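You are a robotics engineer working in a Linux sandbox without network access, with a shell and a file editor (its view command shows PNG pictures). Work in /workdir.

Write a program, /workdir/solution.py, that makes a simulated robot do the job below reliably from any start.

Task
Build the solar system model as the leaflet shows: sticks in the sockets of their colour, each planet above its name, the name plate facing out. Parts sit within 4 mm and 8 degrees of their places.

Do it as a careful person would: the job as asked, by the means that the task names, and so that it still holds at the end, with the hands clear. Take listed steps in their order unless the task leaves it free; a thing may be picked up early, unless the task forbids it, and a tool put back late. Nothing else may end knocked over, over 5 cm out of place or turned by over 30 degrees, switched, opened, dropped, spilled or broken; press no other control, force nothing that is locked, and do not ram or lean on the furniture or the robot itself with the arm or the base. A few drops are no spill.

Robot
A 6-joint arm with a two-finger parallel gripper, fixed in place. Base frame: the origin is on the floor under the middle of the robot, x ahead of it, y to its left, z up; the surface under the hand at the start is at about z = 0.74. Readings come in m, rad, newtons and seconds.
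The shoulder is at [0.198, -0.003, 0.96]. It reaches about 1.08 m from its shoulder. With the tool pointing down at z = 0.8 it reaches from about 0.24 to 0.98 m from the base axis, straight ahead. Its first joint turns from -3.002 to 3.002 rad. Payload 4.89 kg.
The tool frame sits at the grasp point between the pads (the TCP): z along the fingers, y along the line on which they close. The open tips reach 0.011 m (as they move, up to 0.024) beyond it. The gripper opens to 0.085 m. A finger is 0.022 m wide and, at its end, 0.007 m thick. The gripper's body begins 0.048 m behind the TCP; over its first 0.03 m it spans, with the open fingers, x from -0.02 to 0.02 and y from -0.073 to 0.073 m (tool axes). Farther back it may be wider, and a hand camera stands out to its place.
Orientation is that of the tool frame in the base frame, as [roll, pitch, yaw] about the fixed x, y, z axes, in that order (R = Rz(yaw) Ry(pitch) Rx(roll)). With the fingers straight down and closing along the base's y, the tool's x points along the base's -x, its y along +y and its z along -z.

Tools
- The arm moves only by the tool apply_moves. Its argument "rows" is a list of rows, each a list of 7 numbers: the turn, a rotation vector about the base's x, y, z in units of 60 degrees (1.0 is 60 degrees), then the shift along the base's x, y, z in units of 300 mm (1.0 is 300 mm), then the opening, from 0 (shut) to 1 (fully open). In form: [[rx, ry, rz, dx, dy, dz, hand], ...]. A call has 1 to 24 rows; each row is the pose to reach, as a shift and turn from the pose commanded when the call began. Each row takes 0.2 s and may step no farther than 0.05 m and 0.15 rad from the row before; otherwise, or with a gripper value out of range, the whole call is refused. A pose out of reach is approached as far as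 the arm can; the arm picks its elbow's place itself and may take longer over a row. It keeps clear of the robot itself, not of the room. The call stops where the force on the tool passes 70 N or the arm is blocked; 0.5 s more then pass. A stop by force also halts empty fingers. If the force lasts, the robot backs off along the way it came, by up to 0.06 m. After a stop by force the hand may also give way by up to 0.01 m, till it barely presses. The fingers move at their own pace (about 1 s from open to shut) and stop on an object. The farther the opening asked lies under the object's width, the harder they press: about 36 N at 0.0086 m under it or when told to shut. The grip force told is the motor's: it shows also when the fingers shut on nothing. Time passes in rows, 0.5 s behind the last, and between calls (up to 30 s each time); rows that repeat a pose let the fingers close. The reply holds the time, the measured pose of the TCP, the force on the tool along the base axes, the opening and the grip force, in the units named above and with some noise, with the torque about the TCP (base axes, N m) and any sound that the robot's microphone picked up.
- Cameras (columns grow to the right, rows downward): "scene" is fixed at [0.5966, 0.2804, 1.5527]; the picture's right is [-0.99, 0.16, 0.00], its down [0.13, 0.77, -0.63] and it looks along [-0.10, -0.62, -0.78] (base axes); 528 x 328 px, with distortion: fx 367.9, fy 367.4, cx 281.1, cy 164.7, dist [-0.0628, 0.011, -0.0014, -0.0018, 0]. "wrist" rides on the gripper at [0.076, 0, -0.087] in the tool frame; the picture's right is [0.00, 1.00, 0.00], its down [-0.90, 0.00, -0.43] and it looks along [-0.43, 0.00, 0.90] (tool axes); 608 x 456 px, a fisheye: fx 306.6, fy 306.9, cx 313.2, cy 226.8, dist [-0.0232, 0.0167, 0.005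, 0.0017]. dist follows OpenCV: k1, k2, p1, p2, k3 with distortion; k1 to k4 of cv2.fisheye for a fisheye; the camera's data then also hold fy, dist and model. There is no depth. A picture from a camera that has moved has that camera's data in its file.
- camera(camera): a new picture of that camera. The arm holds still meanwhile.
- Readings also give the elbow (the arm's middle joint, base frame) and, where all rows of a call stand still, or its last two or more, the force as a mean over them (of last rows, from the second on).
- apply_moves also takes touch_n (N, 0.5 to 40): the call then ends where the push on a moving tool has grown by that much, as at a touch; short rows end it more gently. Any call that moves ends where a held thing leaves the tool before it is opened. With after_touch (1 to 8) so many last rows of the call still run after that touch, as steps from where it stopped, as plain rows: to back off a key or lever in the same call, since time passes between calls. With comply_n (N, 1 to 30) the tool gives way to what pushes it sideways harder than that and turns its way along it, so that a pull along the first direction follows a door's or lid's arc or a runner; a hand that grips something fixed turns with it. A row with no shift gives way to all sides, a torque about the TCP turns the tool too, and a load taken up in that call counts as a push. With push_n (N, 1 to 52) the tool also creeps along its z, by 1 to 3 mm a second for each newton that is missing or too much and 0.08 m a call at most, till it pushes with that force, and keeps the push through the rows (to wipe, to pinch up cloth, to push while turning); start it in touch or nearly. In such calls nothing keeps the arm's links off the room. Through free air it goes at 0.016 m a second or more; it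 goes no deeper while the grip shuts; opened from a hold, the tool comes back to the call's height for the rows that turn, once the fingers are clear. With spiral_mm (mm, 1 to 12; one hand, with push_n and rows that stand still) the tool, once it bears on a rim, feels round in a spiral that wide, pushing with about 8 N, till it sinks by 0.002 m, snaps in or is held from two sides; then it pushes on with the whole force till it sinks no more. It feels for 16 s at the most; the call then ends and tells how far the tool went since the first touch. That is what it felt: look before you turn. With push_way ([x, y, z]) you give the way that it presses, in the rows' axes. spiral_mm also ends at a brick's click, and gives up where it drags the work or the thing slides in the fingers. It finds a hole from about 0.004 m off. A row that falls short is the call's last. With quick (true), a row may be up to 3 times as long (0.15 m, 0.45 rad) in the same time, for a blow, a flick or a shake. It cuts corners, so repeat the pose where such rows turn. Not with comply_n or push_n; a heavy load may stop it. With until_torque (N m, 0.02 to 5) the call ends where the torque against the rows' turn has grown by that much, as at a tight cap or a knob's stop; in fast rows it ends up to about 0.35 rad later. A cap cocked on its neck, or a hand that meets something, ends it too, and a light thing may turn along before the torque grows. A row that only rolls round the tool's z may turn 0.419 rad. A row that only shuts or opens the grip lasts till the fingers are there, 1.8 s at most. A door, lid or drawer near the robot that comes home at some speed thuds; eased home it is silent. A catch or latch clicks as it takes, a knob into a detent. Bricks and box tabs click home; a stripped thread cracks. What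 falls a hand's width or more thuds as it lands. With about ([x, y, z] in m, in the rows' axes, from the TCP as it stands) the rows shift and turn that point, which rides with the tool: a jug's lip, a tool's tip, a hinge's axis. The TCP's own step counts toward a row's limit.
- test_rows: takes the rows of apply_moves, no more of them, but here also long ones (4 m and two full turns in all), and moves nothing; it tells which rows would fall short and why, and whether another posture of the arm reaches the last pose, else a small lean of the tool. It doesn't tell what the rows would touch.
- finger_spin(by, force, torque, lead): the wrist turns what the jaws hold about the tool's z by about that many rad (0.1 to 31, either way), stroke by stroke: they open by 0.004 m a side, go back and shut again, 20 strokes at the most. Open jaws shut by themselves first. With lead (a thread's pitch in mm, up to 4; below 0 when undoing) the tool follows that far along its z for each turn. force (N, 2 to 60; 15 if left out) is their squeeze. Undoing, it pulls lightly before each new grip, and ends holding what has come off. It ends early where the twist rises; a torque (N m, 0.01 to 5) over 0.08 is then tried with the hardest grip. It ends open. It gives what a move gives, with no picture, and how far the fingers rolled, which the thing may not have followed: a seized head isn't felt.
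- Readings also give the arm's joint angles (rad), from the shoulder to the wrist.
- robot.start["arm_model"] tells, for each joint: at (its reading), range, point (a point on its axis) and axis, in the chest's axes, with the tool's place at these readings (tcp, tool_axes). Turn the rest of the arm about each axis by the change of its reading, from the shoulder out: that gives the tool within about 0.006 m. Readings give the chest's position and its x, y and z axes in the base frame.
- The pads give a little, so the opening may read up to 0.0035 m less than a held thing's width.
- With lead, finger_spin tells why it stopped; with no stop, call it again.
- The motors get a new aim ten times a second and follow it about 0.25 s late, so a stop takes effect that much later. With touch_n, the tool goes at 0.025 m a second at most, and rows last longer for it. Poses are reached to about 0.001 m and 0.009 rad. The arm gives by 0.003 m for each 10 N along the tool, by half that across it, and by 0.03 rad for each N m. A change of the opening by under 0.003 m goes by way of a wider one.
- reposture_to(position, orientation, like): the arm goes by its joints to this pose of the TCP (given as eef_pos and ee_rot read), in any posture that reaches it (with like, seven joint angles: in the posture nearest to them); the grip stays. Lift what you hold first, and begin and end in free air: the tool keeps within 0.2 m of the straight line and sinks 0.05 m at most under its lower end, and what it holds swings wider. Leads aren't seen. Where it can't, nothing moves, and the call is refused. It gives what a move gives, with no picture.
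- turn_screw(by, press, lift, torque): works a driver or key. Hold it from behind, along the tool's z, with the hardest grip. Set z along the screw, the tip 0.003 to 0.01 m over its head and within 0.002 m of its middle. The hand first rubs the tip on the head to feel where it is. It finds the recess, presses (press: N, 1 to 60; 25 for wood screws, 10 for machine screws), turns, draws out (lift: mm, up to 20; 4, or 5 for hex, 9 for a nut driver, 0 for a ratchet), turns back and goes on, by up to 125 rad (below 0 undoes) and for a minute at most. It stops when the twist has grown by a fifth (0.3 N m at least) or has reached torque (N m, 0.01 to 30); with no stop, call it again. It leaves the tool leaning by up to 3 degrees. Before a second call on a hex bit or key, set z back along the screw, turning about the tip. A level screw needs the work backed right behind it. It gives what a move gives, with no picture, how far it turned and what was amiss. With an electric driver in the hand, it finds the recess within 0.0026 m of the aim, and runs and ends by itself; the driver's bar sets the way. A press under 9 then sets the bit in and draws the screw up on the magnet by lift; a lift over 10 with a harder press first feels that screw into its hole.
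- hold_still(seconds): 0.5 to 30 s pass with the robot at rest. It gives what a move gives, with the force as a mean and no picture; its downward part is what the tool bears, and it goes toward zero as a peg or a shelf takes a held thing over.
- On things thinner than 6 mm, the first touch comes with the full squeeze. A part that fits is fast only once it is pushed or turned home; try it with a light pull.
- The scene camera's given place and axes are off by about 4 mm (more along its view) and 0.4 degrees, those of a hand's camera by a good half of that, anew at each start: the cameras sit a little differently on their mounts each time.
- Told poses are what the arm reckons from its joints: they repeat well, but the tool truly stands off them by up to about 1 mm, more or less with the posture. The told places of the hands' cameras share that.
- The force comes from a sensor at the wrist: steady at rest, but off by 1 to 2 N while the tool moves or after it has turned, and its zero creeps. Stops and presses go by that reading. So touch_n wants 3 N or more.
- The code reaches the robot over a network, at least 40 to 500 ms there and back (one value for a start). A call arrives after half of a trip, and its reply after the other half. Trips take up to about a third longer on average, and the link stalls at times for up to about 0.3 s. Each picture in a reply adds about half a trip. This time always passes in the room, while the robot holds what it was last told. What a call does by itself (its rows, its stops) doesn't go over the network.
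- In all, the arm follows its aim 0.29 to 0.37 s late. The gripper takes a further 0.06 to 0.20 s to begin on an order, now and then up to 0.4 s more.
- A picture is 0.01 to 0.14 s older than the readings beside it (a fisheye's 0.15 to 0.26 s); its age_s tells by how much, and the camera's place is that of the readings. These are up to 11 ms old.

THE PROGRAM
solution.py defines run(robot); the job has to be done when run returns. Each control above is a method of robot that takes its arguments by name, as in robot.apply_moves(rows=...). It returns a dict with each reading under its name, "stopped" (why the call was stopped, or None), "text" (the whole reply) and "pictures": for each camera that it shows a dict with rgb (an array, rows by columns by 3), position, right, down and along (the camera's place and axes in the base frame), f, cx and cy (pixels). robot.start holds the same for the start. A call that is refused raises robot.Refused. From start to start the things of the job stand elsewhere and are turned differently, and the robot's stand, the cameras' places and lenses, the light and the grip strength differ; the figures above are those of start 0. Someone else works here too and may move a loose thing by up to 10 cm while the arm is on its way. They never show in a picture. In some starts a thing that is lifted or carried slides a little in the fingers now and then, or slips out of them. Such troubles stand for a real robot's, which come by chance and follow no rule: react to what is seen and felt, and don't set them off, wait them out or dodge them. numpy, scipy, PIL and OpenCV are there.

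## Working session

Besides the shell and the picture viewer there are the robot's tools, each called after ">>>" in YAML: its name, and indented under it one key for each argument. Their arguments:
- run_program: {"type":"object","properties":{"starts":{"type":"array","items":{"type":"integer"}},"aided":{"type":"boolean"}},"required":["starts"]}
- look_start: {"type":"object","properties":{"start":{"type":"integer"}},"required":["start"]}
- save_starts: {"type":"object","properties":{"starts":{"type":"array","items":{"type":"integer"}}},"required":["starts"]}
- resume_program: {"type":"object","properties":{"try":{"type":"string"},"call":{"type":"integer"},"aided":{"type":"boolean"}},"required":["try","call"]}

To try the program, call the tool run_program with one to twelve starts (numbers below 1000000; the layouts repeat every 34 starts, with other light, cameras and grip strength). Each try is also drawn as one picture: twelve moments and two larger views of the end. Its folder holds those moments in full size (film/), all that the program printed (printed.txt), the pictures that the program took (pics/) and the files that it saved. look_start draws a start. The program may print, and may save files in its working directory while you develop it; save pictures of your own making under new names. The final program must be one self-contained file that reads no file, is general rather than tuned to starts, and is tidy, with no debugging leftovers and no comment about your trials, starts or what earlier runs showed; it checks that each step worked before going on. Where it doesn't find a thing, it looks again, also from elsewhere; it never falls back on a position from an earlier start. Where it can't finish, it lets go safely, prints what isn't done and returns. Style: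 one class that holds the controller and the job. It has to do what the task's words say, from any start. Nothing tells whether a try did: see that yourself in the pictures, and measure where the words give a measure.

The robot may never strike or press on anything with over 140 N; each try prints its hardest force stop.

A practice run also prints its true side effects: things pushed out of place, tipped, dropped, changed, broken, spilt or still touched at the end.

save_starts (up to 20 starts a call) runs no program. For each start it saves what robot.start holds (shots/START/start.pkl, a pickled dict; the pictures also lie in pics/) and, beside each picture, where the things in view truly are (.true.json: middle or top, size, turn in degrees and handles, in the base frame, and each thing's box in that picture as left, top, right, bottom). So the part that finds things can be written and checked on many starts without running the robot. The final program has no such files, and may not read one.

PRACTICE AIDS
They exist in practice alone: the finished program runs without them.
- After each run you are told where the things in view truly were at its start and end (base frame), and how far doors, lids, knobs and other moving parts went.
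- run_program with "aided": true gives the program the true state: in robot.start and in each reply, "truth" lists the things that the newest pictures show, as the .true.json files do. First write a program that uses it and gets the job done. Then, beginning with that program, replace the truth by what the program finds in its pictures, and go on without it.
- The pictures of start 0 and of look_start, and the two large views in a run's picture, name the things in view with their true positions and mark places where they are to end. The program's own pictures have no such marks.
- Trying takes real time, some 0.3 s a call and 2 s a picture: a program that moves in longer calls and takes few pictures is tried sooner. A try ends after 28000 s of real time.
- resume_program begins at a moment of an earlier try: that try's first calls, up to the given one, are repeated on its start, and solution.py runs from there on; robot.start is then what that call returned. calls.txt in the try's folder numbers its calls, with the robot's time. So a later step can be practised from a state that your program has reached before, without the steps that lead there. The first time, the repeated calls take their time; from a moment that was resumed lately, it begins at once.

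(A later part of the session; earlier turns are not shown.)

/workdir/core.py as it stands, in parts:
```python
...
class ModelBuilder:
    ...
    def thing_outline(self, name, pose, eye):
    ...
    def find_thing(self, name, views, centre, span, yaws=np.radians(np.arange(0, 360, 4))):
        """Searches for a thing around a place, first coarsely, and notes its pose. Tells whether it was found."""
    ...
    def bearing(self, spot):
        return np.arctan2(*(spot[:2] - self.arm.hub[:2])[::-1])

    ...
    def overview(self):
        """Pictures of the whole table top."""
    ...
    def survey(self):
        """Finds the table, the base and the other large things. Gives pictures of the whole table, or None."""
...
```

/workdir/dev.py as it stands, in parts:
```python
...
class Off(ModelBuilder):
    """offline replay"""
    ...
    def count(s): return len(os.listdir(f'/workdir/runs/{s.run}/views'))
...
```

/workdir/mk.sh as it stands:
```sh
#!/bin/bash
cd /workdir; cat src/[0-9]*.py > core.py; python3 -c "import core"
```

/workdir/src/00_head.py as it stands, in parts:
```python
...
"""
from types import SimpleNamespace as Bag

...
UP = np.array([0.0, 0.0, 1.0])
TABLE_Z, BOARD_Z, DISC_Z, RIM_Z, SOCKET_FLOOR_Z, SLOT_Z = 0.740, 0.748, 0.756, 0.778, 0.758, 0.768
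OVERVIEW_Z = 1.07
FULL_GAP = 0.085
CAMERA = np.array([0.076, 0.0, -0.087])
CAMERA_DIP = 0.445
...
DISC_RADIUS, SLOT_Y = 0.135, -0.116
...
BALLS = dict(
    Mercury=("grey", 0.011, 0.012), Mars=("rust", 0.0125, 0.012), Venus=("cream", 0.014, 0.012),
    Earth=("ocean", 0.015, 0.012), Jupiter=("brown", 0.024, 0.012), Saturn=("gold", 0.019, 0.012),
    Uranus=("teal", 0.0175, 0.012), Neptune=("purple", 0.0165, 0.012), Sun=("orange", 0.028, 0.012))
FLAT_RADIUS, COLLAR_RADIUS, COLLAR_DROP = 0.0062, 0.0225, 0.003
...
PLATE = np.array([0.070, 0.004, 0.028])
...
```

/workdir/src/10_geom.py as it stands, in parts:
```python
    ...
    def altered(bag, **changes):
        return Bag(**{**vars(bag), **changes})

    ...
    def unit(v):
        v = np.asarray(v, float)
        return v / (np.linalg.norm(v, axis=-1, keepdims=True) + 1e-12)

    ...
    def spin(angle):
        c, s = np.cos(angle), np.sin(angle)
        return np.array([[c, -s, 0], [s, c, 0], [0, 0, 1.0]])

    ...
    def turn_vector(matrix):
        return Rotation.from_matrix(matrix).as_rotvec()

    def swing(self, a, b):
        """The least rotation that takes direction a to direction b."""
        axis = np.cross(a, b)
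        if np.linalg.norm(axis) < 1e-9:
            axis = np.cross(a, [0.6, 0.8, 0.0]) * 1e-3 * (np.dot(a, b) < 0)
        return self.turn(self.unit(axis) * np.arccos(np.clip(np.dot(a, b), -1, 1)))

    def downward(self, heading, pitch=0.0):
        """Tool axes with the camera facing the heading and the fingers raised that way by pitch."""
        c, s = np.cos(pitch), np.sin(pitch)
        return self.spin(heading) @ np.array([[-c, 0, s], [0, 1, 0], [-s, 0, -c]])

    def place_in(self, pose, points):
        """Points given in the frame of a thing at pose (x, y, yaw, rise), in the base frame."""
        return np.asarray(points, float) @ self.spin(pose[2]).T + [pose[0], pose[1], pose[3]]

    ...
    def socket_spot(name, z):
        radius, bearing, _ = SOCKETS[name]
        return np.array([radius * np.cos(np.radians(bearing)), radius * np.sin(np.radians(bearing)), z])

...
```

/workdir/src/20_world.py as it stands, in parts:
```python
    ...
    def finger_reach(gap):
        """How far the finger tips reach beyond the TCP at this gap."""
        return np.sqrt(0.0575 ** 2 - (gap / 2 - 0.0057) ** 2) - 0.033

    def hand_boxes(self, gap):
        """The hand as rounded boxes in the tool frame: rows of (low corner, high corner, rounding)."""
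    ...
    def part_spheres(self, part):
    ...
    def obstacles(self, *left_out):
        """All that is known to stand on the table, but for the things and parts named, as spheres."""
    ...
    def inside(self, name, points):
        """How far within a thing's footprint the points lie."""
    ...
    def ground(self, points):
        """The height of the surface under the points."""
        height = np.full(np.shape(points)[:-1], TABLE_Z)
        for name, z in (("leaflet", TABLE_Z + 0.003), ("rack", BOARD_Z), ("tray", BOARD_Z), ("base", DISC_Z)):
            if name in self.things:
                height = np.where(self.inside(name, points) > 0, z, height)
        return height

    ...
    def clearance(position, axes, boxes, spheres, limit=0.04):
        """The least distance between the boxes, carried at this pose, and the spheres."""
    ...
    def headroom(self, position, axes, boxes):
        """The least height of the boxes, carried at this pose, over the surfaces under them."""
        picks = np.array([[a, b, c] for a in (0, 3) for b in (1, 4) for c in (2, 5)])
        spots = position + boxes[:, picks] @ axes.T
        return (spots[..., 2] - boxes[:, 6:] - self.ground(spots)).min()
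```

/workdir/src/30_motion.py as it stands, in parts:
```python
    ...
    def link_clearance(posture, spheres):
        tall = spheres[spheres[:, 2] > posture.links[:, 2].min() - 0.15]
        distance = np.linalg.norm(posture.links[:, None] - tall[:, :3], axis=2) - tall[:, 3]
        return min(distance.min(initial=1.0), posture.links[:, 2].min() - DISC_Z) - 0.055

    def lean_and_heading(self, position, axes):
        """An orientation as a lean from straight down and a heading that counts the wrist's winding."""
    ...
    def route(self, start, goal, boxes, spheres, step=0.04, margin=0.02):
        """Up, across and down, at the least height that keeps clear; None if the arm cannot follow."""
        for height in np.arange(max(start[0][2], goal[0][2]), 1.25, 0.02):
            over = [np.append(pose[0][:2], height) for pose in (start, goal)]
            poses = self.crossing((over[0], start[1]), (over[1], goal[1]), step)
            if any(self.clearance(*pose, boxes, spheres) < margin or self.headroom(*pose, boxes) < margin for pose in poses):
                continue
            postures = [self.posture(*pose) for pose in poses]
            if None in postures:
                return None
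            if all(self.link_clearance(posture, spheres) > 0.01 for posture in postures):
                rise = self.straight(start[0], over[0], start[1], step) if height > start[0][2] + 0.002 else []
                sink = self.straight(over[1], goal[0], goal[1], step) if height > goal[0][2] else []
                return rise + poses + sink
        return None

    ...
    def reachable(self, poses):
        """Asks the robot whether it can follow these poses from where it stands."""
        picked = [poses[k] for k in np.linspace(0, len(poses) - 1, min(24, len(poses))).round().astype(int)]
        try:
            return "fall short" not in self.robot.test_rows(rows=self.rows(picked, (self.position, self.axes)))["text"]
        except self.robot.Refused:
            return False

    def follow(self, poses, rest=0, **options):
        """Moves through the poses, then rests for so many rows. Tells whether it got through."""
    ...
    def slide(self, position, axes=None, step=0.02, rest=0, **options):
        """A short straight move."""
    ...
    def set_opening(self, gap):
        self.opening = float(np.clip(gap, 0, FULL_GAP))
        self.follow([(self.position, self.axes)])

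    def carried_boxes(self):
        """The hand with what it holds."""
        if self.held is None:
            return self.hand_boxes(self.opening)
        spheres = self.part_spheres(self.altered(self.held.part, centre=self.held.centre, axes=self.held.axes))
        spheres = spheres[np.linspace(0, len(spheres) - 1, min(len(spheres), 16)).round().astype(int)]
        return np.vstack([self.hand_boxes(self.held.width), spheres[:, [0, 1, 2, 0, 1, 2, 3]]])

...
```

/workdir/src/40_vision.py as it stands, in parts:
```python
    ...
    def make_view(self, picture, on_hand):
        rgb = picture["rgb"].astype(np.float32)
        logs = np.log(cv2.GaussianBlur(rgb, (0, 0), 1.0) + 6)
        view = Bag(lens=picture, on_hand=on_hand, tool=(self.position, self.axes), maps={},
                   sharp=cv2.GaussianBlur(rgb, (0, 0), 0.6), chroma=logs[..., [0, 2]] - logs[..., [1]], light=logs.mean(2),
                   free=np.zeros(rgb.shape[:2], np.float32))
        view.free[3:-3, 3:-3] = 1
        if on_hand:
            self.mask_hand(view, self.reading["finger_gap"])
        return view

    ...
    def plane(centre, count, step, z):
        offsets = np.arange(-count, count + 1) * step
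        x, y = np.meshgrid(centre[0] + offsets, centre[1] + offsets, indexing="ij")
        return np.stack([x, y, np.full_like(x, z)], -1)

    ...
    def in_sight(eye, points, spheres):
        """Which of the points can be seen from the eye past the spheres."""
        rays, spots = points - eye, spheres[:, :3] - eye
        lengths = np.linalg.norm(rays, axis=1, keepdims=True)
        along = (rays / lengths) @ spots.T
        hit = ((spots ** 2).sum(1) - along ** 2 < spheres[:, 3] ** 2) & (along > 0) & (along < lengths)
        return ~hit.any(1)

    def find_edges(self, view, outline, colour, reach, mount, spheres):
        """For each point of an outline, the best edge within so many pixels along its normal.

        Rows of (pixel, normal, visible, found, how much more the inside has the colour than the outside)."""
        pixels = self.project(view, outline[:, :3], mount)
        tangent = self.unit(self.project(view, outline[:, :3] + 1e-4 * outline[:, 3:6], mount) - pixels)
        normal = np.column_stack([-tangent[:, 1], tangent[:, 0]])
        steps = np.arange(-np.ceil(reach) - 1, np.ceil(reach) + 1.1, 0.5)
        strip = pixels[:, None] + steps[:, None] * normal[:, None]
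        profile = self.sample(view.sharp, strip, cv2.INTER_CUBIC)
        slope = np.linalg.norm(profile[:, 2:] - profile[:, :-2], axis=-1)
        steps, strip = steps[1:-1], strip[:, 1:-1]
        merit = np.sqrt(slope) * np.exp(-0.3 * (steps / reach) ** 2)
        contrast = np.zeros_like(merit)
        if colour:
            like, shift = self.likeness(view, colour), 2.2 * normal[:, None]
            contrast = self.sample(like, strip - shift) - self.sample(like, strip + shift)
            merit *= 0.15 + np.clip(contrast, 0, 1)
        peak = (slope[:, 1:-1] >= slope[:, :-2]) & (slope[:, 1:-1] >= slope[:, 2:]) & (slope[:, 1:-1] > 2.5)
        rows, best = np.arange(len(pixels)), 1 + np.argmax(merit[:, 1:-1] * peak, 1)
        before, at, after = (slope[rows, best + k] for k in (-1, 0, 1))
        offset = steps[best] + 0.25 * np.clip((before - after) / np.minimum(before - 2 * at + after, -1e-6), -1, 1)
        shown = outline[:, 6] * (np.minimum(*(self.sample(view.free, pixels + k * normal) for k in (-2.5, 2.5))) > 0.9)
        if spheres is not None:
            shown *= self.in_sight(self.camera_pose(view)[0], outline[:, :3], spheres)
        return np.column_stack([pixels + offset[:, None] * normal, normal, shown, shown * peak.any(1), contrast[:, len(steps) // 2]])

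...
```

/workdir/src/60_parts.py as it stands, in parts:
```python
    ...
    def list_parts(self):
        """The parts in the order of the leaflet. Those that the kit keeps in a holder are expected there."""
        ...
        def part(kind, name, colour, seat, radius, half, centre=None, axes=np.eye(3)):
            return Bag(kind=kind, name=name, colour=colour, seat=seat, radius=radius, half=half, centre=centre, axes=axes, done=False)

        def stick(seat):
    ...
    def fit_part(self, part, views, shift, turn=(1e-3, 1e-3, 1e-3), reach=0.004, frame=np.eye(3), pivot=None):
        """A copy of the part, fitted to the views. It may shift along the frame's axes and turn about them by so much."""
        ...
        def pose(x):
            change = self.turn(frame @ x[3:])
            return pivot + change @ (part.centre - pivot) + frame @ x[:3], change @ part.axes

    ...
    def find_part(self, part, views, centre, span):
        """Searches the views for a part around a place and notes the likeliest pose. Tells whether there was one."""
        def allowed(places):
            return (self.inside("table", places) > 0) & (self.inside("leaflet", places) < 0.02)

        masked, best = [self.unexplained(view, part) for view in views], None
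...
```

View /workdir/v/a.png

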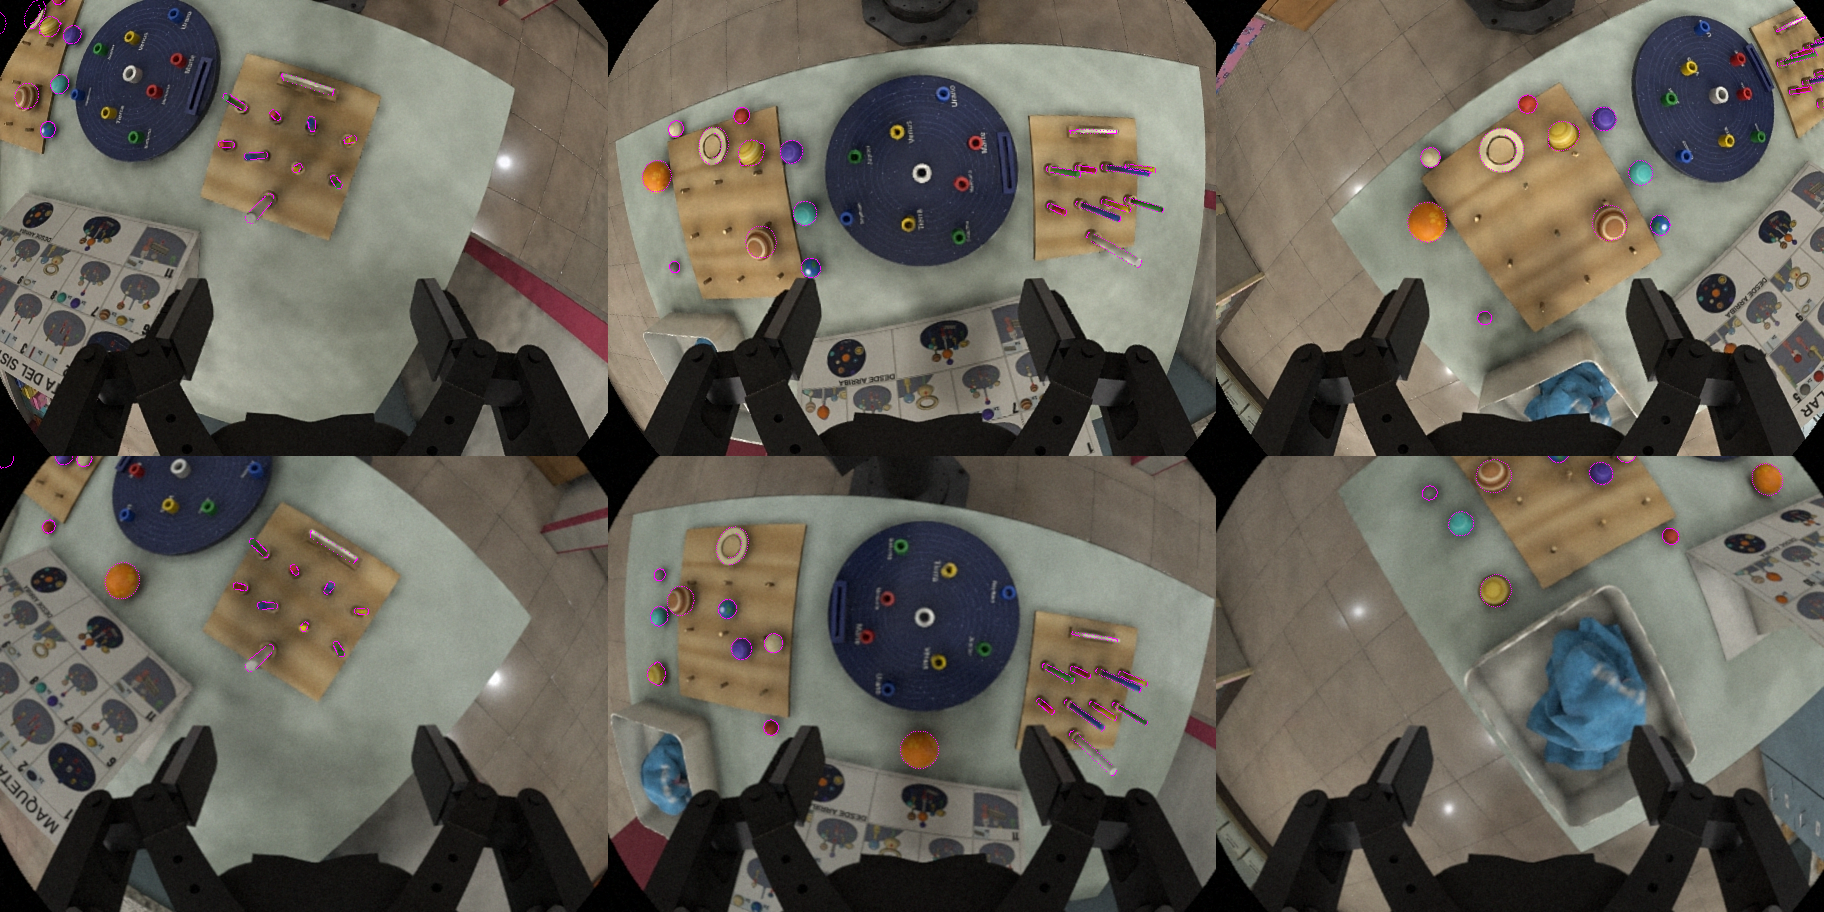

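```bash
cd /workdir && python3 - <<'E'
def sub(f,a,b):
    s=open(f).read(); assert s.count(a)==1,(f,a,s.count(a)); open(f,'w').write(s.replace(a,b))
sub('src/00_head.py','from types import','import heapq\nfrom types import')
sub('src/00_head.py','FULL_GAP = 0.085\n','FULL_GAP, PAD_HALF = 0.085, 0.011\nPITCHES = np.radians(np.arange(-60, 36, 5))\n')
sub('src/40_vision.py','''        view.free[3:-3, 3:-3] = 1
''','''        view.free[3:-3, 3:-3] = 1
        view.grain = np.median(np.linalg.norm(np.diff(view.sharp[60:260:2, 150:450], axis=1), axis=2))
''')
sub('src/40_vision.py',''' & (slope[:, 1:-1] >= slope[:, 2:]) & (slope[:, 1:-1] > 2.5)''',''' & (slope[:, 1:-1] >= slope[:, 2:])''')
sub('src/40_vision.py','''        return np.column_stack([pixels + offset[:, None] * normal, normal, shown, shown * peak.any(1), contrast[:, len(steps) // 2]])''',
'''        found = shown * peak.any(1) * np.clip(at / view.grain - 1.2, 0, 1)
        return np.column_stack([pixels + offset[:, None] * normal, normal, shown, found, contrast[:, len(steps) // 2]])''')
s=open('src/30_motion.py').read()
a=s.index("    def carried_boxes(")
s=s[:a]+'''    def carried_boxes(self, held):
        """The hand with what it holds."""
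        if held is None:
            return self.hand_boxes(self.opening)
        spheres = self.part_spheres(self.altered(held.part, centre=held.centre, axes=held.axes))
        spheres = spheres[np.linspace(0, len(spheres) - 1, min(len(spheres), 16)).round().astype(int)]
        return np.vstack([self.hand_boxes(held.width), spheres[:, [0, 1, 2, 0, 1, 2, 3]]])

    def travel(self, position, axes, onward=0.0):
        """Goes to a pose over all that is in the way, if the arm can also go on down from there by so much."""
        step = 0.04 if self.held is None else 0.025
        poses = self.route((self.position, self.axes), (position, axes), self.carried_boxes(self.held), self.obstacles(), step)
        return poses is not None and self.reachable(poses + [(position - onward * UP, axes)]) and self.follow(poses, rest=2)

    def room(self, option, spheres):
        """How much room the hand and arm have at an option's pose and on the way straight up from it."""
        position, axes = option.position, option.axes
        posture = self.posture(position, axes)
        if posture is None or self.inside("table", position + axes @ CAMERA) < -0.18:
            return -1.0
        room = self.link_clearance(posture, spheres)
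        for rise in (0, 0.015, 0.035, 0.06, 0.09, 0.12):
            if room > 0:
                room = min(room, self.clearance(position + rise * UP, axes, option.boxes, spheres))
        return room

    def ranked(self, options, spheres, least=0.001, ample=0.012):
        """The options (Bags of position, axes, boxes and cost) that have room, the best first."""
        heading = self.lean_and_heading(self.position, self.axes)[1]
        queue = [(option.cost, number, False, option) for number, option in enumerate(options)]
        heapq.heapify(queue)
        while queue:
            cost, number, rated, option = heapq.heappop(queue)
            if rated:
                yield option
                continue
            option.room = self.room(option, spheres)
            if option.room > least:
                cost += 3 * max(0.0, 1 - option.room / ample) ** 2
                cost += 0.08 * abs(self.lean_and_heading(option.position, option.axes)[1] - heading)
                heapq.heappush(queue, (cost, number, True, option))

    def go_over(self, options, rise):
        """Goes to so high over the first of the options that the arm can reach, and gives that option."""
        holding = self.held is not None
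        for _, option in zip(range(20), options):
            if self.travel(option.position + rise * UP, option.axes, rise):
                return option
            if holding and not self.still_holding():
                break
        return None
'''
open('src/30_motion.py','w').write(s)
sub('src/60_parts.py','''            return (self.inside("table", places) > 0) & (self.inside("leaflet", places) < 0.02)
''','''            free = (self.inside("table", places) > 0) & (self.inside("leaflet", places) < 0)
            if "bin" in self.things:
                free &= self.inside("bin", places) < 0
            for spot in part.not_at:
                free &= np.linalg.norm(places[..., :2] - spot[:2], axis=-1) > 0.015
            return free
''')
sub('src/60_parts.py','''centre=centre, axes=axes, done=False)''','''centre=centre, axes=axes,
                       views=[], not_at=[], kept=centre is not None, done=False)''')
E
cat > src/65_study.py <<'E'

    @staticmethod
    def is_seen(fitted):
        return fitted.share > 0.5 and fitted.contrast > 0.1

    def look_at(self, part, headings, pitch, slant):
        """A close picture of a part, which lies at this slant from the fingers' direction; None if there is no room."""
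        others, options = self.obstacles(part.name), []
        boxes = self.hand_boxes(self.opening)
        for rank, distance in enumerate((0.165, 0.19, 0.22, 0.26, 0.31)):
            for heading in headings:
                for cost, tilt in ((0, pitch), (1.5, pitch - 0.25), (2, pitch + 0.2)):
                    axes = self.downward(heading, tilt)
                    eye = part.centre - distance * axes @ [-np.sin(slant), 0, np.cos(slant)]
                    option = Bag(position=eye - axes @ CAMERA, axes=axes, boxes=boxes, cost=cost + 0.4 * rank)
                    if self.headroom(option.position, axes, boxes) > 0.018 and self.in_sight(eye, part.centre[None], others)[0]:
                        options.append(option)
        return self.go_over(self.ranked(options, self.obstacles(), 0.012, 0.02), 0) and self.look()

    def study(self, part):
        """Looks at a part from above and from the sides to tell exactly how it lies. Tells whether it is there."""
        self.opening = FULL_GAP
        view = self.look_at(part, np.radians(np.arange(0, 360, 30)), 0, 0.3)
        if view is None:
            return False
        turn = (0.1, 0.1, 0.1) if part.kind != "ball" else (0.3, 0.3, 1e-3) if part.name == "Saturn" else (1e-3,) * 3
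        fitted = self.fit_part(part, [view], (0.005, 0.005, 0.002), turn, 0.008)
        self.note("study", part.name, fitted.centre, fitted.share, fitted.contrast)
        if not self.is_seen(fitted) and not self.find_part(part, [view], part.centre, 0.12):
            return False
        if self.is_seen(fitted):
            part.centre, part.axes = fitted.centre, fitted.axes
        views = [view]
        sides = self.bearing(part.centre) + np.radians([-135, -45, 45, 135])
        if self.lean_and_heading(self.position, self.axes)[1] > sides.mean():
            sides = sides[::-1]
        for side in sides:
            view = self.look_at(part, side + np.radians([0, -20, 20]), 0.35, 0.65)
            if view is not None:
                views.append(view)
                fitted = self.fit_part(part, views, (0.004, 0.004, 0.004), turn, 0.004)
                self.note("  side", part.name, fitted.centre, fitted.share, fitted.contrast)
                if not self.is_seen(fitted):
                    return False
                part.centre, part.axes = fitted.centre, fitted.axes
        if part.kind == "ball":
            part.axes = np.eye(3)
        part.views = views
        return True
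E
cat > src/70_hand.py <<'E'

    # ------------------------------------------------------------------ taking hold

    @staticmethod
    def grip_spot(part, axes):
        """The point of a part between the pads, and how far the finger tips may pass it."""
        if part.kind == "stick":
            return part.centre + (part.half - 0.015) * axes[:, 2], min(0.018, 2 * part.half - 0.04)
        if part.kind == "plate":
            return part.centre + (part.half - 0.007) * axes[:, 2], 0.005
        return part.centre, 0.012 if part.kind == "ball" else 0.006

    @staticmethod
    def tip_drop(depth, pitch):
        """How far the lowest corner of a finger tip lies under the gripped point."""
        return depth * np.cos(pitch) + PAD_HALF * np.abs(np.sin(pitch))

    def gripping_boxes(self, width, gap):
        """The room that the hand takes while it shuts from this gap to this width."""
        return np.vstack([self.hand_boxes(width), self.hand_boxes(gap)[:8]])

    def grip_sides(self, part, axes):
        """The headings from which the pads meet a part squarely, each with the part's width there."""
        if part.kind == "plate":
            along = np.arctan2(axes[1, 0], axes[0, 0])
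            sides = [(along + np.pi / 2, PLATE[0]), (along - np.pi / 2, PLATE[0])]
            return sides + [(along, PLATE[1]), (along + np.pi, PLATE[1])] * int(abs(axes[2, 1]) < 0.3)
        width = 2 * (COLLAR_RADIUS if part.name == "Saturn" else part.radius)
        headings = np.arctan2(axes[1, 2], axes[0, 2]) + np.radians(np.arange(0, 360, 15))
        any_side = part.kind == "ball" and part.name != "Saturn"
        return [(heading, width) for heading in headings if any_side or abs(axes[:, 2] @ self.spin(heading)[:, 1]) < 0.15]

    def ends_of_grip(self, part, inner, depth):
        """What can be done with a part whose axes in the hand are these: rows of (cost, upward, direct).

        Upward is the direction in the hand that will point up. Direct means straight to the part's place."""
        def pitch_for(upward):
            return np.arctan2(-upward[0], -upward[2])

        def possible(upward):
            return PITCHES[0] - 0.03 < pitch_for(upward) < PITCHES[-1] + 0.03 and abs(upward[1]) < 0.3

        axis, upright = inner[:, 2], part.axes[2, 2] > 0.99
        if part.kind != "ball" or upright:
            if possible(axis):
                return [(abs(pitch_for(axis)), axis, True), (4 + abs(pitch_for(axis)), axis, False)]
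            flat = part.kind == "plate" and part.axes[2, 2] < -0.5
            return [(8, face, False) for face in (inner[:, 1], -inner[:, 1]) if flat and possible(face)]
        pitches = np.linspace(PITCHES[0], PITCHES[-1], 96)
        pitches = pitches[self.tip_drop(depth, pitches) < part.radius - 0.0012]
        upwards = np.column_stack([-np.sin(pitches), 0 * pitches, -np.cos(pitches)])
        tilts = np.arccos(np.clip(upwards @ axis, -1, 1))
        costs = np.where(tilts < 0.6 * np.arcsin(FLAT_RADIUS / part.radius), 8 * tilts,
                         np.where(tilts > 1.1, 3 + 4 * tilts, np.inf)) + 0.5 * np.abs(pitches)
        return [(costs.min(), upwards[costs.argmin()], False)] if len(costs) and costs.min() < np.inf else []

    def grips(self, part):
        """The ways to take hold of a part, as options."""
        options = []
        turned = part.kind == "ball" and part.axes[2, 2] <= 0.99
        for axes in [part.axes] + [part.axes * [1, -1, -1]] * (part.kind in ("stick", "ring")):
            spot, deepest = self.grip_spot(part, axes)
            height = spot[2] - self.ground(spot)
            if turned:
                deepest = np.sqrt(np.clip((part.radius - 0.002) ** 2 - PAD_HALF ** 2, 0.004 ** 2, deepest ** 2))
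            for heading, width in self.grip_sides(part, axes):
                boxes = {gap: self.gripping_boxes(width, gap) for gap in (width + 0.012, width + 0.007)}
                for pitch in PITCHES:
                    tool = self.downward(heading, pitch)
                    most = min(deepest, (height - 0.0012 - self.tip_drop(0, pitch)) / np.cos(pitch))
                    for depth in {most, min(most, 0.004)}:
                        if part.kind == "ball" and depth < 0.0035:
                            continue
                        position = spot - (self.finger_reach(width) - depth) * tool[:, 2]
                        for cost, upward, direct in self.ends_of_grip(part, tool.T @ axes, depth):
                            held = Bag(part=part, centre=(part.centre - position) @ tool, axes=tool.T @ axes, width=width,
                                       spot=(spot - position) @ tool, upward=upward, direct=direct)
                            cost += abs(pitch) + 0.8 * (depth < most) + 0.5 * (width == PLATE[0])
                            options += [Bag(position=position, axes=tool, boxes=boxes[gap], gap=gap, held=held, cost=cost + 0.7 * rank)
                                        for rank, gap in enumerate(boxes)]
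        return options

    def usable_grips(self, part):
        """The grips, best first, that clear the table and let the hand get to the part's place too."""
        spheres = self.obstacles(part.name)
        for grip in self.ranked(self.grips(part), spheres):
            if self.headroom(grip.position, grip.axes, grip.boxes) > 0.001:
                if not grip.held.direct or next(self.ranked(self.seat_options(grip.held), spheres), None):
                    yield grip

    def pick(self, part):
        """Takes hold of a part and lifts it clear. Tells whether it is in the hand."""
        top = self.part_spheres(part)[:, 2:].sum(1).max()
        spot, deepest = self.grip_spot(part, part.axes * np.sign(part.axes[2, 2] + 1e-9))
        grip = self.go_over(self.usable_grips(part), top - spot[2] + deepest + 0.022)
        if grip is None:
            return False
        self.note("grip", part.name, grip.position, self.lean_and_heading(grip.position, grip.axes), "room", grip.room, "gap", grip.gap, "direct", grip.held.direct, grip.held.upward)
        view = self.look()
        foot = part.centre - part.half * UP if part.kept else None
        turn = (1e-3,) * 3 if part.kind == "ball" else (0.03, 0.03, 0.03)
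        shift = (0.0012, 0.0012, 0.0002) if part.kept and part.kind == "stick" else (0.003, 0.003, 0.0002)
        fitted = self.fit_part(part, [view], shift, turn, 0.006, pivot=foot)
        self.note("  hover", fitted.centre, fitted.centre - part.centre, fitted.axes[:, 2], fitted.share, fitted.contrast)
        if not self.is_seen(fitted) or np.linalg.norm(fitted.centre - part.centre) > 0.005:
            return False
        if part.views and np.linalg.norm(fitted.centre - part.centre) < 0.002:
            fitted = self.fit_part(part, part.views + [view] * 2, (0.002,) * 3, turn, 0.002)
        change = fitted.axes @ part.axes.T
        spot = grip.position + grip.axes @ grip.held.spot
        position = grip.position + fitted.centre + change @ (spot - part.centre) - spot
        axes = change @ grip.axes if part.kind == "plate" else grip.axes
        inner = axes.T @ change @ grip.axes @ grip.held.axes
        part.centre, part.axes = fitted.centre, fitted.axes
        self.set_opening(grip.gap)
        above = np.append(position[:2], self.position[2])
        self.slide(above, axes)
        arrived = self.slide(position, axes, step=0.005, touch_n=6)
        self.note("  at grip", self.position - position, arrived)
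        if arrived or self.position[2] < position[2] + 0.0015:
            self.set_opening(0)
            self.note("  shut", self.reading["finger_gap"], self.reading["wrist_force"])
            if -0.004 < self.reading["finger_gap"] - grip.held.width < 0.002 and self.reading["finger_gap"] > 0.002:
                self.held = self.squared(self.altered(grip.held, centre=(part.centre - self.position) @ self.axes, axes=inner))
            else:
                self.set_opening(grip.gap)
        part.views, part.kept = [], False
        self.slide(self.position + 0.025 * UP, step=0.008)
        return self.still_holding()

    def squared(self, held):
        """How a part sits once the pads have centred it and turned it flat against them."""
        if held.part.kind != "ball":
            lever = (held.centre - held.spot) @ held.axes
            if held.part.kind == "plate":
                normal = held.axes[:, np.abs(held.axes[1]).argmax()]
                held.axes = self.swing(normal, np.sign(normal[1]) * np.array([0, 1.0, 0])) @ held.axes
            else:
                held.axes = self.swing(held.axes[:, 2], self.unit(held.axes[:, 2] * [1, 0, 1])) @ held.axes
            held.centre = held.spot + held.axes @ lever
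        held.centre[1] = 0.0
        return held

    def in_hand(self):
        """The held part, with its pose brought up to date."""
        part = self.held.part
        part.centre, part.axes = self.position + self.axes @ self.held.centre, self.axes @ self.held.axes
        return part

    def still_holding(self):
        if self.held is not None and self.reading["finger_gap"] < max(self.held.width - 0.006, 0.0015):
            self.note("lost", self.in_hand().name, self.position)
            self.lose()
        return self.held is not None

    def lose(self):
        """Notes that the held part has left the hand, to lie somewhere under it."""
        part = self.in_hand()
        part.centre[2] = self.ground(part.centre) + part.radius
        self.held = None

    def measure_held(self, view):
        """Measures how the held part sits between the fingers now. Tells whether it was seen there."""
        part, held = self.in_hand(), self.held
        turn = (1e-3,) * 3 if part.kind == "ball" else (0.005, 0.05, 0.005)
        pivot = self.position + self.axes @ held.spot
        fitted = self.fit_part(part, [view], (0.001, 0.0003, 0.001), turn, 0.004, self.axes, pivot)
        self.note("  held", (fitted.centre - part.centre) @ self.axes, self.turn_vector(fitted.axes @ part.axes.T) @ self.axes, fitted.share, fitted.contrast)
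        if not self.is_seen(fitted):
            return False
        held.centre, held.axes = (fitted.centre - self.position) @ self.axes, self.axes.T @ fitted.axes
        return True

    # ------------------------------------------------------------------ putting down

    def support(self, part):
        """The part that this one rests on in the model; None for the base."""
        kind = dict(ball="stick", ring="ball").get(part.kind)
        return next((other for other in self.parts if other.kind == kind and other.seat == part.seat), None)

    def seat(self, part):
        """Where a part belongs, and how far it sinks from where it may first touch."""
        base, under = self.things["base"], self.support(part)
        if part.kind == "stick":
            return self.place_in(base, self.socket_spot(part.seat, SOCKET_FLOOR_Z + part.half)), RIM_Z - SOCKET_FLOOR_Z
        if part.kind == "plate":
            return self.place_in(base, [0, SLOT_Y, SOCKET_FLOOR_Z + part.half]), SLOT_Z - SOCKET_FLOOR_Z
        if part.kind == "ring":
            return under.centre, 0.012
        depth = BALLS[part.name][2]
        return under.centre + under.half * under.axes[:, 2] + (part.half - depth) * UP, depth

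    def carrying_pose(self, held, centre, axes):
        """The tool's pose nearest to these axes that has the held part upright at this place."""
        if held.part.kind == "plate":
            axes = self.spin(self.things["base"][2]) @ held.axes.T
        else:
            axes = self.swing(axes @ held.axes[:, 2], UP) @ axes
        return centre - axes @ held.centre, axes

    def seat_options(self, held):
        centre = self.seat(held.part)[0]
        boxes = self.gripping_boxes(held.width, held.width + 0.008)
        headings = [0] if held.part.kind == "plate" else np.radians(np.arange(0, 360, 15))
        pitch = np.arctan2(-held.axes[0, 2], -held.axes[2, 2])
        poses = [self.carrying_pose(held, centre, self.downward(heading, pitch)) for heading in headings]
        return [Bag(position=position, axes=axes, boxes=boxes, cost=0) for position, axes in poses]

    def measure_support(self, part, view):
        """Measures the base and what the part is to rest on. Tells whether they are where they were."""
        fit = self.fit(view and [view], lambda x, eye: self.thing_outline("base", x, eye), self.things["base"],
                       [0.002, 0.002, 0.01, 0.0001], 0.003, self.part_spheres(self.in_hand()))
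        self.note("  base", fit.values - self.things["base"], fit.share)
        under = self.support(part)
        if under is None:
            if fit.share > 0.5:
                self.move_thing("base", fit.values)
            return fit.share > 0.5
        fitted = self.fit_seated(under, [view])
        self.note("  support", fitted.centre - under.centre, fitted.axes[:, 2], fitted.share, fitted.contrast)
        if self.is_seen(fitted):
            under.centre, under.axes = fitted.centre, fitted.axes
        return self.is_seen(fitted)

    def fit_seated(self, part, views):
        """Fits a part that sits in the model, where a stick may lean a little in its socket."""
        if part.kind == "stick":
            return self.fit_part(part, views, (0.0007, 0.0007, 0.0002), (0.02, 0.02, 1e-3), pivot=part.centre - part.half * part.axes[:, 2])
        return self.fit_part(part, views, (0.002, 0.002, 0.0005), (1e-3,) * 3 if part.kind == "ball" else (0.03,) * 3)

    def press_home(self, position, axes, entry):
        """Lowers the held part from just over its place until it sits. Tells whether it went all the way in."""
        self.slide(position + (entry + 0.003) * UP, axes, step=0.01)
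        self.note("  over", self.position - position - (entry + 0.003) * UP, self.turn_vector(self.axes @ axes.T))
        self.slide(position - 0.004 * UP, axes, step=0.002, touch_n=4)
        self.note("  touch", self.position - position, self.reading["wrist_force"])
        for options in (dict(), dict(spiral_mm=3)):
            if self.still_holding() and self.position[2] > position[2] + 0.002:
                self.follow([(self.position, self.axes)], rest=7, push_n=8, push_way=[0, 0, -1], **options)
                self.note("  push", options, self.position - position, self.reading["wrist_force"])
                self.slide(self.position + 0.0015 * UP)
        return self.still_holding() and self.position[2] < position[2] + 0.003

    def let_go(self):
        """Opens the hand a little and lifts it off the part."""
        part, width = self.in_hand(), self.held.width
        self.held = None
        self.set_opening(width + 0.008)
        top = self.part_spheres(part)[:, 2:].sum(1).max()
        self.slide(np.append(self.position[:2], max(top + 0.05, self.position[2] + 0.02)), step=0.012, rest=2)

    def insert(self, part):
        """Puts the held part in its place and lets go. Tells whether that was done."""
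        for _ in range(3):
            entry = self.seat(part)[1]
            rise = entry + 0.022 + (0.3 if part.kind == "ring" else 1.0 if part.kind == "ball" else 0) * part.radius
            option = self.go_over(self.ranked(self.seat_options(self.held), self.obstacles()), rise)
            if option is None or not self.still_holding():
                return False
            self.note("seat", part.name, option.position, self.lean_and_heading(option.position, option.axes), "room", option.room)
            view = self.look()
            if not self.measure_held(view):
                return False
            if not self.measure_support(part, view):
                self.look_again()
                if not self.still_holding():
                    return False
                continue
            position, axes = self.carrying_pose(self.held, self.seat(part)[0], self.axes)
            self.slide(position + rise * UP, axes)
            if self.still_holding() and self.press_home(position, axes, entry):
                self.let_go()
                part.centre, part.axes = self.seat(part)[0], self.spin(self.things["base"][2])
                return True
            self.slide(position + rise * UP, axes, step=0.01)
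            if not self.still_holding():
                return False
        return False

    def free_spots(self):
        """Places on the bare table with room all round, near the hand and well within reach."""
        places = self.plane(self.things["table"], 30, 0.02, TABLE_Z).reshape(-1, 3)
        places = places[self.inside("table", places) > 0.08]
        spheres = np.vstack([self.part_spheres(part) for part in self.parts if part.centre is not None and part is not self.held.part])
        room = (np.linalg.norm(places[:, None, :2] - spheres[:, :2], axis=2) - spheres[:, 3]).min(1)
        for name in self.things.keys() - {"table"}:
            room = np.minimum(room, -self.inside(name, places) + 0.025 * (name in ("rack", "tray")))
        reach = np.linalg.norm(places[:, :2] - self.arm.hub[:2], axis=1)
        cost = (30 * np.maximum(0.09 - room, 0) + 10 * np.maximum(np.abs(reach - 0.58) - 0.17, 0) + 100 * (room < 0.05)
                + 1.5 * np.linalg.norm(places[:, :2] - self.position[:2], axis=1))
        spots = []
        for _ in range(5):
            spots.append((places[cost.argmin()], cost.min()))
            cost[np.linalg.norm(places - spots[-1][0], axis=1) < 0.06] = np.inf
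        return spots

    def set_down(self, upward):
        """Stands the held part on a free place of the table, with this direction in the hand pointing up."""
        held, options = self.held, []
        tool = self.downward(0, np.arctan2(-upward[0], -upward[2]))
        tool = self.swing(tool @ upward, UP) @ tool
        boxes = self.gripping_boxes(held.width, held.width + 0.008)
        posed = self.altered(held.part, centre=np.zeros(3), axes=tool @ held.axes)
        height = (self.part_spheres(posed)[:, 2:] @ [-1, 1]).max()
        for spot, cost in self.free_spots():
            for heading in np.radians(np.arange(0, 360, 20)):
                axes = self.spin(heading) @ tool
                options.append(Bag(position=spot + height * UP - axes @ held.centre, axes=axes, boxes=boxes, cost=cost))
        option = self.go_over(self.ranked(options, self.obstacles(), 0.005, 0.03), 0.02)
        if option is None:
            return False
        self.note("set down", held.part.name, option.position, self.lean_and_heading(option.position, option.axes), option.room)
        lowest = option.position - min(0.006, self.headroom(option.position, option.axes, boxes) - 0.001) * UP
        if self.slide(lowest + 0.01 * UP, step=0.004, touch_n=4):
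            self.slide(lowest, step=0.001, touch_n=3)
        self.note("  down", self.position - option.position, self.reading["wrist_force"])
        if self.still_holding():
            self.let_go()
        return True
E
cat > src/90_job.py <<'E'

    # ------------------------------------------------------------------ the job

    def move_thing(self, name, pose):
        """Notes a thing's new pose, and that the parts which it carries went with it."""
        old, self.things[name] = self.things[name], pose
        for part in self.parts:
            if part.done if name == "base" else part.kept and (part.kind == "ring") == (name == "tray"):
                part.centre = self.place_in(pose, (part.centre - [old[0], old[1], old[3]]) @ self.spin(old[2]))
                part.axes = self.spin(pose[2] - old[2]) @ part.axes

    def look_again(self):
        """Goes over the table again and notes what has been moved. Gives the pictures."""
        views = self.overview()
        for name in ("base", "rack", "tray"):
            old = self.things[name]
            if self.find_thing(name, views, old, 0.15):
                new, self.things[name] = self.things[name], old
                self.move_thing(name, new)
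        return views

    def find_again(self, part):
        """Looks for a part that is not where it was thought to be."""
        last = part.centre
        views = self.look_again()
        if part.kept and self.is_seen(self.fit_part(part, views, (0.002, 0.002, 0.0005), (0.03,) * 3)):
            return True
        part.kept = False
        return (last is not None and self.find_part(part, views, last, 0.15)) or self.find_part(part, views, self.things["table"], 0.62)

    def is_in_place(self, part, views):
        fitted = self.fit_seated(part, views)
        off = np.linalg.norm(fitted.centre - self.seat(part)[0])
        self.note("check", part.name, fitted.centre - self.seat(part)[0], fitted.axes[:, 2], fitted.share, fitted.contrast)
        if self.is_seen(fitted) and off < 0.004:
            part.centre, part.axes = fitted.centre, fitted.axes
            return True
        return False

    def install(self, part):
        """Brings one part to its place, turning it upright on the table first where it needs that."""
        known, failures = part.centre is not None, 0
        for _ in range(14):
            if failures > 4:
                break
            if not known and not self.find_again(part):
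                failures += 2
                continue
            known = (part.kept and part.kind != "plate" or self.study(part)) and self.pick(part)
            if not known:
                failures += 1
            elif self.held.direct and self.insert(part):
                part.done = known = self.is_in_place(part, [self.look()])
                if part.done:
                    return
                failures += 1
            elif self.still_holding():
                self.set_down(self.held.upward)
            else:
                known = False

    def build(self):
        views = self.survey()
        if views is None:
            return
        self.parts = self.list_parts()
        for part in self.parts:
            if part.centre is None:
                self.find_part(part, views, self.things["table"], 0.62)
        for part in self.parts:
            under = self.support(part)
            if under is None or under.done:
                self.install(part)
        self.slide(np.append(self.position[:2], OVERVIEW_Z), step=0.04)
        print("not done:", [part.name for part in self.parts if not part.done])

    def note(self, *what):
        pass
E
cat >> dev.py <<'E'
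def truth_lines(t):
    return [f"{x['name']} {np.array(x['centre'])} tilt {x.get('tilt')} yaw {x.get('yaw')} z {x.get('foot_top_z')}" for x in t]
class DevT(DevB):
    """also logs the truth nearest to the part in work"""
    cur=None
    def install(s,part):
        s.cur=part; s.note('=== install',part.name); super().install(part); s.note('=== end',part.name,part.done,'real',round(time.time()-s.t0))
    def look(s,camera='wrist'):
        r=s.robot.camera(camera=camera); v=s.make_view(r['pictures'][camera],camera=='wrist'); t=r.get('truth')
        if t and s.cur is not None and s.cur.centre is not None:
            c=s.position+s.axes@s.held.centre if s.held else s.cur.centre
            k=min(t,key=lambda x:np.linalg.norm(np.array(x['centre'])-c))
            if np.linalg.norm(np.array(k['centre'])-c)<0.02 and str(k)!=getattr(s,'lastt',0): s.note('      truth',truth_lines([k])[0]); s.lastt=str(k)
        return v
E
cat > solution.py <<'E'
import sys; sys.path.insert(0,'/workdir')
from dev import *
def run(robot):
    DevT(robot).build()
E
./mk.sh; cat > t6.py <<'E'
from dev import *
import time
o=Off('009_start14',13); views=[o.view(k) for k in range(3,8)]; o.quiet=True
o.parts=o.list_parts()
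for p in o.parts:
    if p.centre is None: o.find_part(p,views,o.things['table'],0.62)
for p in o.parts:
    if p.kind=='ball': p.axes=np.eye(3)
    t=time.time(); g=next(o.usable_grips(p),None)
    if g is None: print(p.name,'NONE'); continue
    s=next(o.ranked(o.seat_options(g.held),o.obstacles(p.name)),None)
    print(p.name,g.position,o.lean_and_heading(g.position,g.axes),round(g.room,4),g.gap,g.held.direct,s and round(s.room,4),round(time.time()-t,2))
    p.centre,p.axes=o.seat(p)[0],o.spin(o.things['base'][2]); p.done=True
E
python3 t6.py
```

```text
red stick of Mars [ 0.6053 -0.1059  0.7971] (array([0., 0., 0.]), np.float64(-3.141592653589793)) 0.0067 0.02 True 0.0047 0.37
red stick of Mercury [ 0.6152 -0.1795  0.7971] (array([0., 0., 0.]), np.float64(-1.570796326794897)) 0.0067 0.02 True 0.0047 0.45
yellow stick of Earth [ 0.6698 -0.0294  0.8091] (array([0., 0., 0.]), np.float64(-1.570796326794897)) 0.0116 0.02 True 0.0167 0.15
yellow stick of Venus [ 0.6796 -0.1031  0.8091] (array([0., 0., 0.]), np.float64(1.5707963267948966)) 0.0099 0.02 True 0.0167 0.24
green stick of Saturn [ 0.5731 -0.1441  0.8291] (array([0., 0., 0.]), np.float64(-3.403392041388943)) 0.0325 0.02 True 0.0367 0.13
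green stick of Jupiter [ 0.7118 -0.0648  0.8291] (array([0., 0., 0.]), np.float64(-3.141592653589793)) 0.013 0.02 True 0.0308 0.12
blue stick of Neptune [ 0.6376 -0.0676  0.8491] (array([0., 0., 0.]), np.float64(-3.1415926535897936)) 0.0261 0.02 True 0.04 0.11
blue stick of Uranus [ 0.6474 -0.1413  0.8491] (array([0., 0., 0.]), np.float64(-3.403392041388943)) 0.0346 0.02 True 0.04 0.11
Mars [ 0.3995 -0.5493  0.7653] (array([0., 0., 0.]), np.float64(-0.7853981633974486)) 0.0119 0.037000000000000005 True 0.0082 0.18
Mercury [ 0.0409 -0.5687  0.7655] (array([0., 0., 0.]), np.float64(-3.403392041388943)) 0.0272 0.034 True 0.0067 0.13
Earth [ 0.2104 -0.4762  0.7729] (array([0., 0., 0.]), np.float64(-3.403392041388943)) 0.0169 0.041999999999999996 True 0.0107 0.13
Venus [ 0.3057 -0.4443  0.7731] (array([0., 0., 0.]), np.float64(-2.356194490192345)) 0.0059 0.04 True 0.0097 0.42
Saturn [ 0.1713 -0.6975  0.7661] (array([-0.0226, -0.0843,  0.    ]), np.float64(-3.403392041388943)) 0.0109 0.056999999999999995 True 0.0182 0.17
Jupiter [ 0.1342 -0.5388  0.7806] (array([0., 0., 0.]), np.float64(-3.403392041388943)) 0.0113 0.06 True 0.0197 0.11
Neptune [ 0.2758 -0.494   0.7754] (array([0., 0., 0.]), np.float64(-2.879793265790644)) 0.0129 0.045 True 0.0122 0.11
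Uranus [ 0.1034 -0.6128  0.7663] (array([0., 0., 0.]), np.float64(-3.403392041388943)) 0.0132 0.047 True 0.0132 0.11
ring [ 0.1347 -0.4101  0.7713] (array([0., 0., 0.]), np.float64(-3.6651914291880923)) 0.0067 0.0714 True 0.0072 0.36
white stick of Sun [ 0.7056 -0.1576  0.8691] (array([0., 0., 0.]), np.float64(-3.403392041388943)) 0.04 0.024 True 0.0371 0.12
Sun [ 0.5621 -0.3679  0.7742] (array([0., 0., 0.]), np.float64(-3.403392041388943)) 0.0256 0.068 True 0.0222 0.13
name plate [ 0.5805 -0.05    0.7879] (array([-0.0667,  0.0562,  0.    ]), np.float64(-2.271093678259657)) 0.0031 0.016 True 0.0033 0.31
```

```bash
cd /workdir && python3 - <<'E'
def sub(f,a,b):
    s=open(f).read(); assert s.count(a)==1,(f,a,s.count(a)); open(f,'w').write(s.replace(a,b))
f='src/30_motion.py'
sub(f,'''        """Up, across and down, at the least height that keeps clear; None if the arm cannot follow."""''','''        """The poses up, across and down, at the least height that keeps clear; None if the arm cannot follow."""''')
sub(f,"return rise + poses + sink","return rise, poses, sink")
s=open(f).read()
a=s.index("    def travel("); b=s.index("    def room(")
s=s[:a]+'''    def travel(self, position, axes, gap=FULL_GAP, onward=0.0):
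        """Goes to a pose over all that is in the way, if the arm can also go on down from there by so much.

        An empty hand opens to the gap on the way across."""
        boxes, step = self.carried_boxes(self.held), 0.025
        if self.held is None:
            boxes, step = np.vstack([boxes, self.hand_boxes(gap)[:8]]), 0.04
        legs = self.route((self.position, self.axes), (position, axes), boxes, self.obstacles(), step)
        if legs is None or not self.reachable([*legs[0], *legs[1], *legs[2], (position - onward * UP, axes)]):
            return False
        rise, across, sink = legs
        if self.held is None and gap != self.opening:
            if rise and not self.follow(rise):
                return False
            rise, across, self.opening = [], across + across[-1:] * (5 - len(across)), gap
        return self.follow(rise + across + sink, rest=2)

'''+s[b:]
s=s.replace("option.axes, rise):","option.axes, option.gap, rise):").replace("(Bags of position, axes, boxes and cost)","(Bags of position, axes, gap, boxes and cost)")
open(f,'w').write(s)
sub('src/50_survey.py','''        if self.held is None:
            self.opening = FULL_GAP
''','')
sub('src/50_survey.py','''        self.opening = FULL_GAP
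''','')
sub('src/65_study.py','''        self.opening = FULL_GAP
''','')
sub('src/65_study.py','boxes = self.hand_boxes(self.opening)','boxes = self.hand_boxes(FULL_GAP)')
sub('src/65_study.py','axes=axes, boxes=boxes, cost','axes=axes, gap=FULL_GAP, boxes=boxes, cost')
sub('src/70_hand.py','''        self.set_opening(grip.gap)
        above''','''        above''')
sub('src/70_hand.py','Bag(position=position, axes=axes, boxes=boxes, cost=0)','Bag(position=position, axes=axes, gap=0, boxes=boxes, cost=0)')
sub('src/70_hand.py','axes=axes, boxes=boxes, cost=cost))','axes=axes, gap=0, boxes=boxes, cost=cost))')
sub('src/70_hand.py','self.fit(view and [view],','self.fit([view],')
E
./mk.sh; python3 t6.py | wc -l
```

```text
20
```

>>> run_program:
  starts: [0]
  aided: true

```text
start 0: the program ran to its end; ended at 7850 s after 4255 calls; force stops 0; side effects: none; picture: runs/010_start0/film.png
truly, at the start (base frame, m): starry model base middle [0.521, -0.292, 0.759], turned -135.0 degrees; red stick middle [0.648, -0.093, 0.773], turned -135.0 degrees; grey planet middle [0.435, -0.45, 0.75], turned 75.0 degrees; yellow stick middle [0.723, -0.097, 0.783], turned -135.0 degrees; cream planet middle [0.38, -0.492, 0.761], turned 137.0 degrees; yellow stick middle [0.719, -0.023, 0.783], turned -135.0 degrees; blue planet middle [0.402, -0.129, 0.754], turned 167.0 degrees; red stick middle [0.651, -0.167, 0.773], turned -135.0 degrees; red planet middle [0.293, -0.535, 0.759], turned 148.0 degrees; green stick middle [0.758, -0.062, 0.793], turned -135.0 degrees; brown planet middle [0.348, -0.605, 0.771], turned -74.0 degrees; planet ring middle [0.206, -0.412, 0.758], turned -135.0 degrees; green stick middle [0.613, -0.128, 0.793],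 turned -135.0 degrees; yellow planet middle [0.236, -0.345, 0.766], turned -144.0 degrees; blue stick middle [0.684, -0.058, 0.803], turned -135.0 degrees; teal planet middle [0.493, -0.647, 0.757], turned -60.0 degrees
truly, at the end (base frame, m): starry model base middle [0.553, -0.291, 0.759], turned -107.0 degrees; red stick middle [0.473, -0.298, 0.783], turned -132.0 degrees; grey planet middle [0.511, -0.256, 0.806], turned 78.0 degrees; yellow stick middle [0.802, 0.033, 0.744], turned 7.0 degrees; cream planet middle [0.38, -0.492, 0.761], turned 137.0 degrees; yellow stick middle [0.597, -0.237, 0.793], turned -21.0 degrees; blue planet middle [0.597, -0.236, 0.83], turned 77.0 degrees; red stick middle [0.511, -0.256, 0.783], turned -112.0 degrees; red planet middle [0.473, -0.298, 0.807], turned 154.0 degrees; green stick middle [0.544, -0.191, 0.803], turned 85.0 degrees; brown planet middle [0.625, -0.345, 0.859], turned -68.0 degrees; planet ring middle [0.206, -0.412, 0.758], turned -135.0 degrees; green stick middle [0.623, -0.347, 0.803], turned -149.0 degrees; yellow planet middle [0.545, -0.189, 0.854], turned 112.0 degrees; blue stick middle [0.392, -0.408, 0.744], turned 34.0 degrees; teal planet middle [0.78, -0.223, 0.757], turned 100.0 degrees
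not done: ['yellow stick of Venus', 'Earth', 'Venus', 'Saturn', 'Jupiter', 'Neptune', 'Uranus', 'ring', 'Sun', 'name plate']
```

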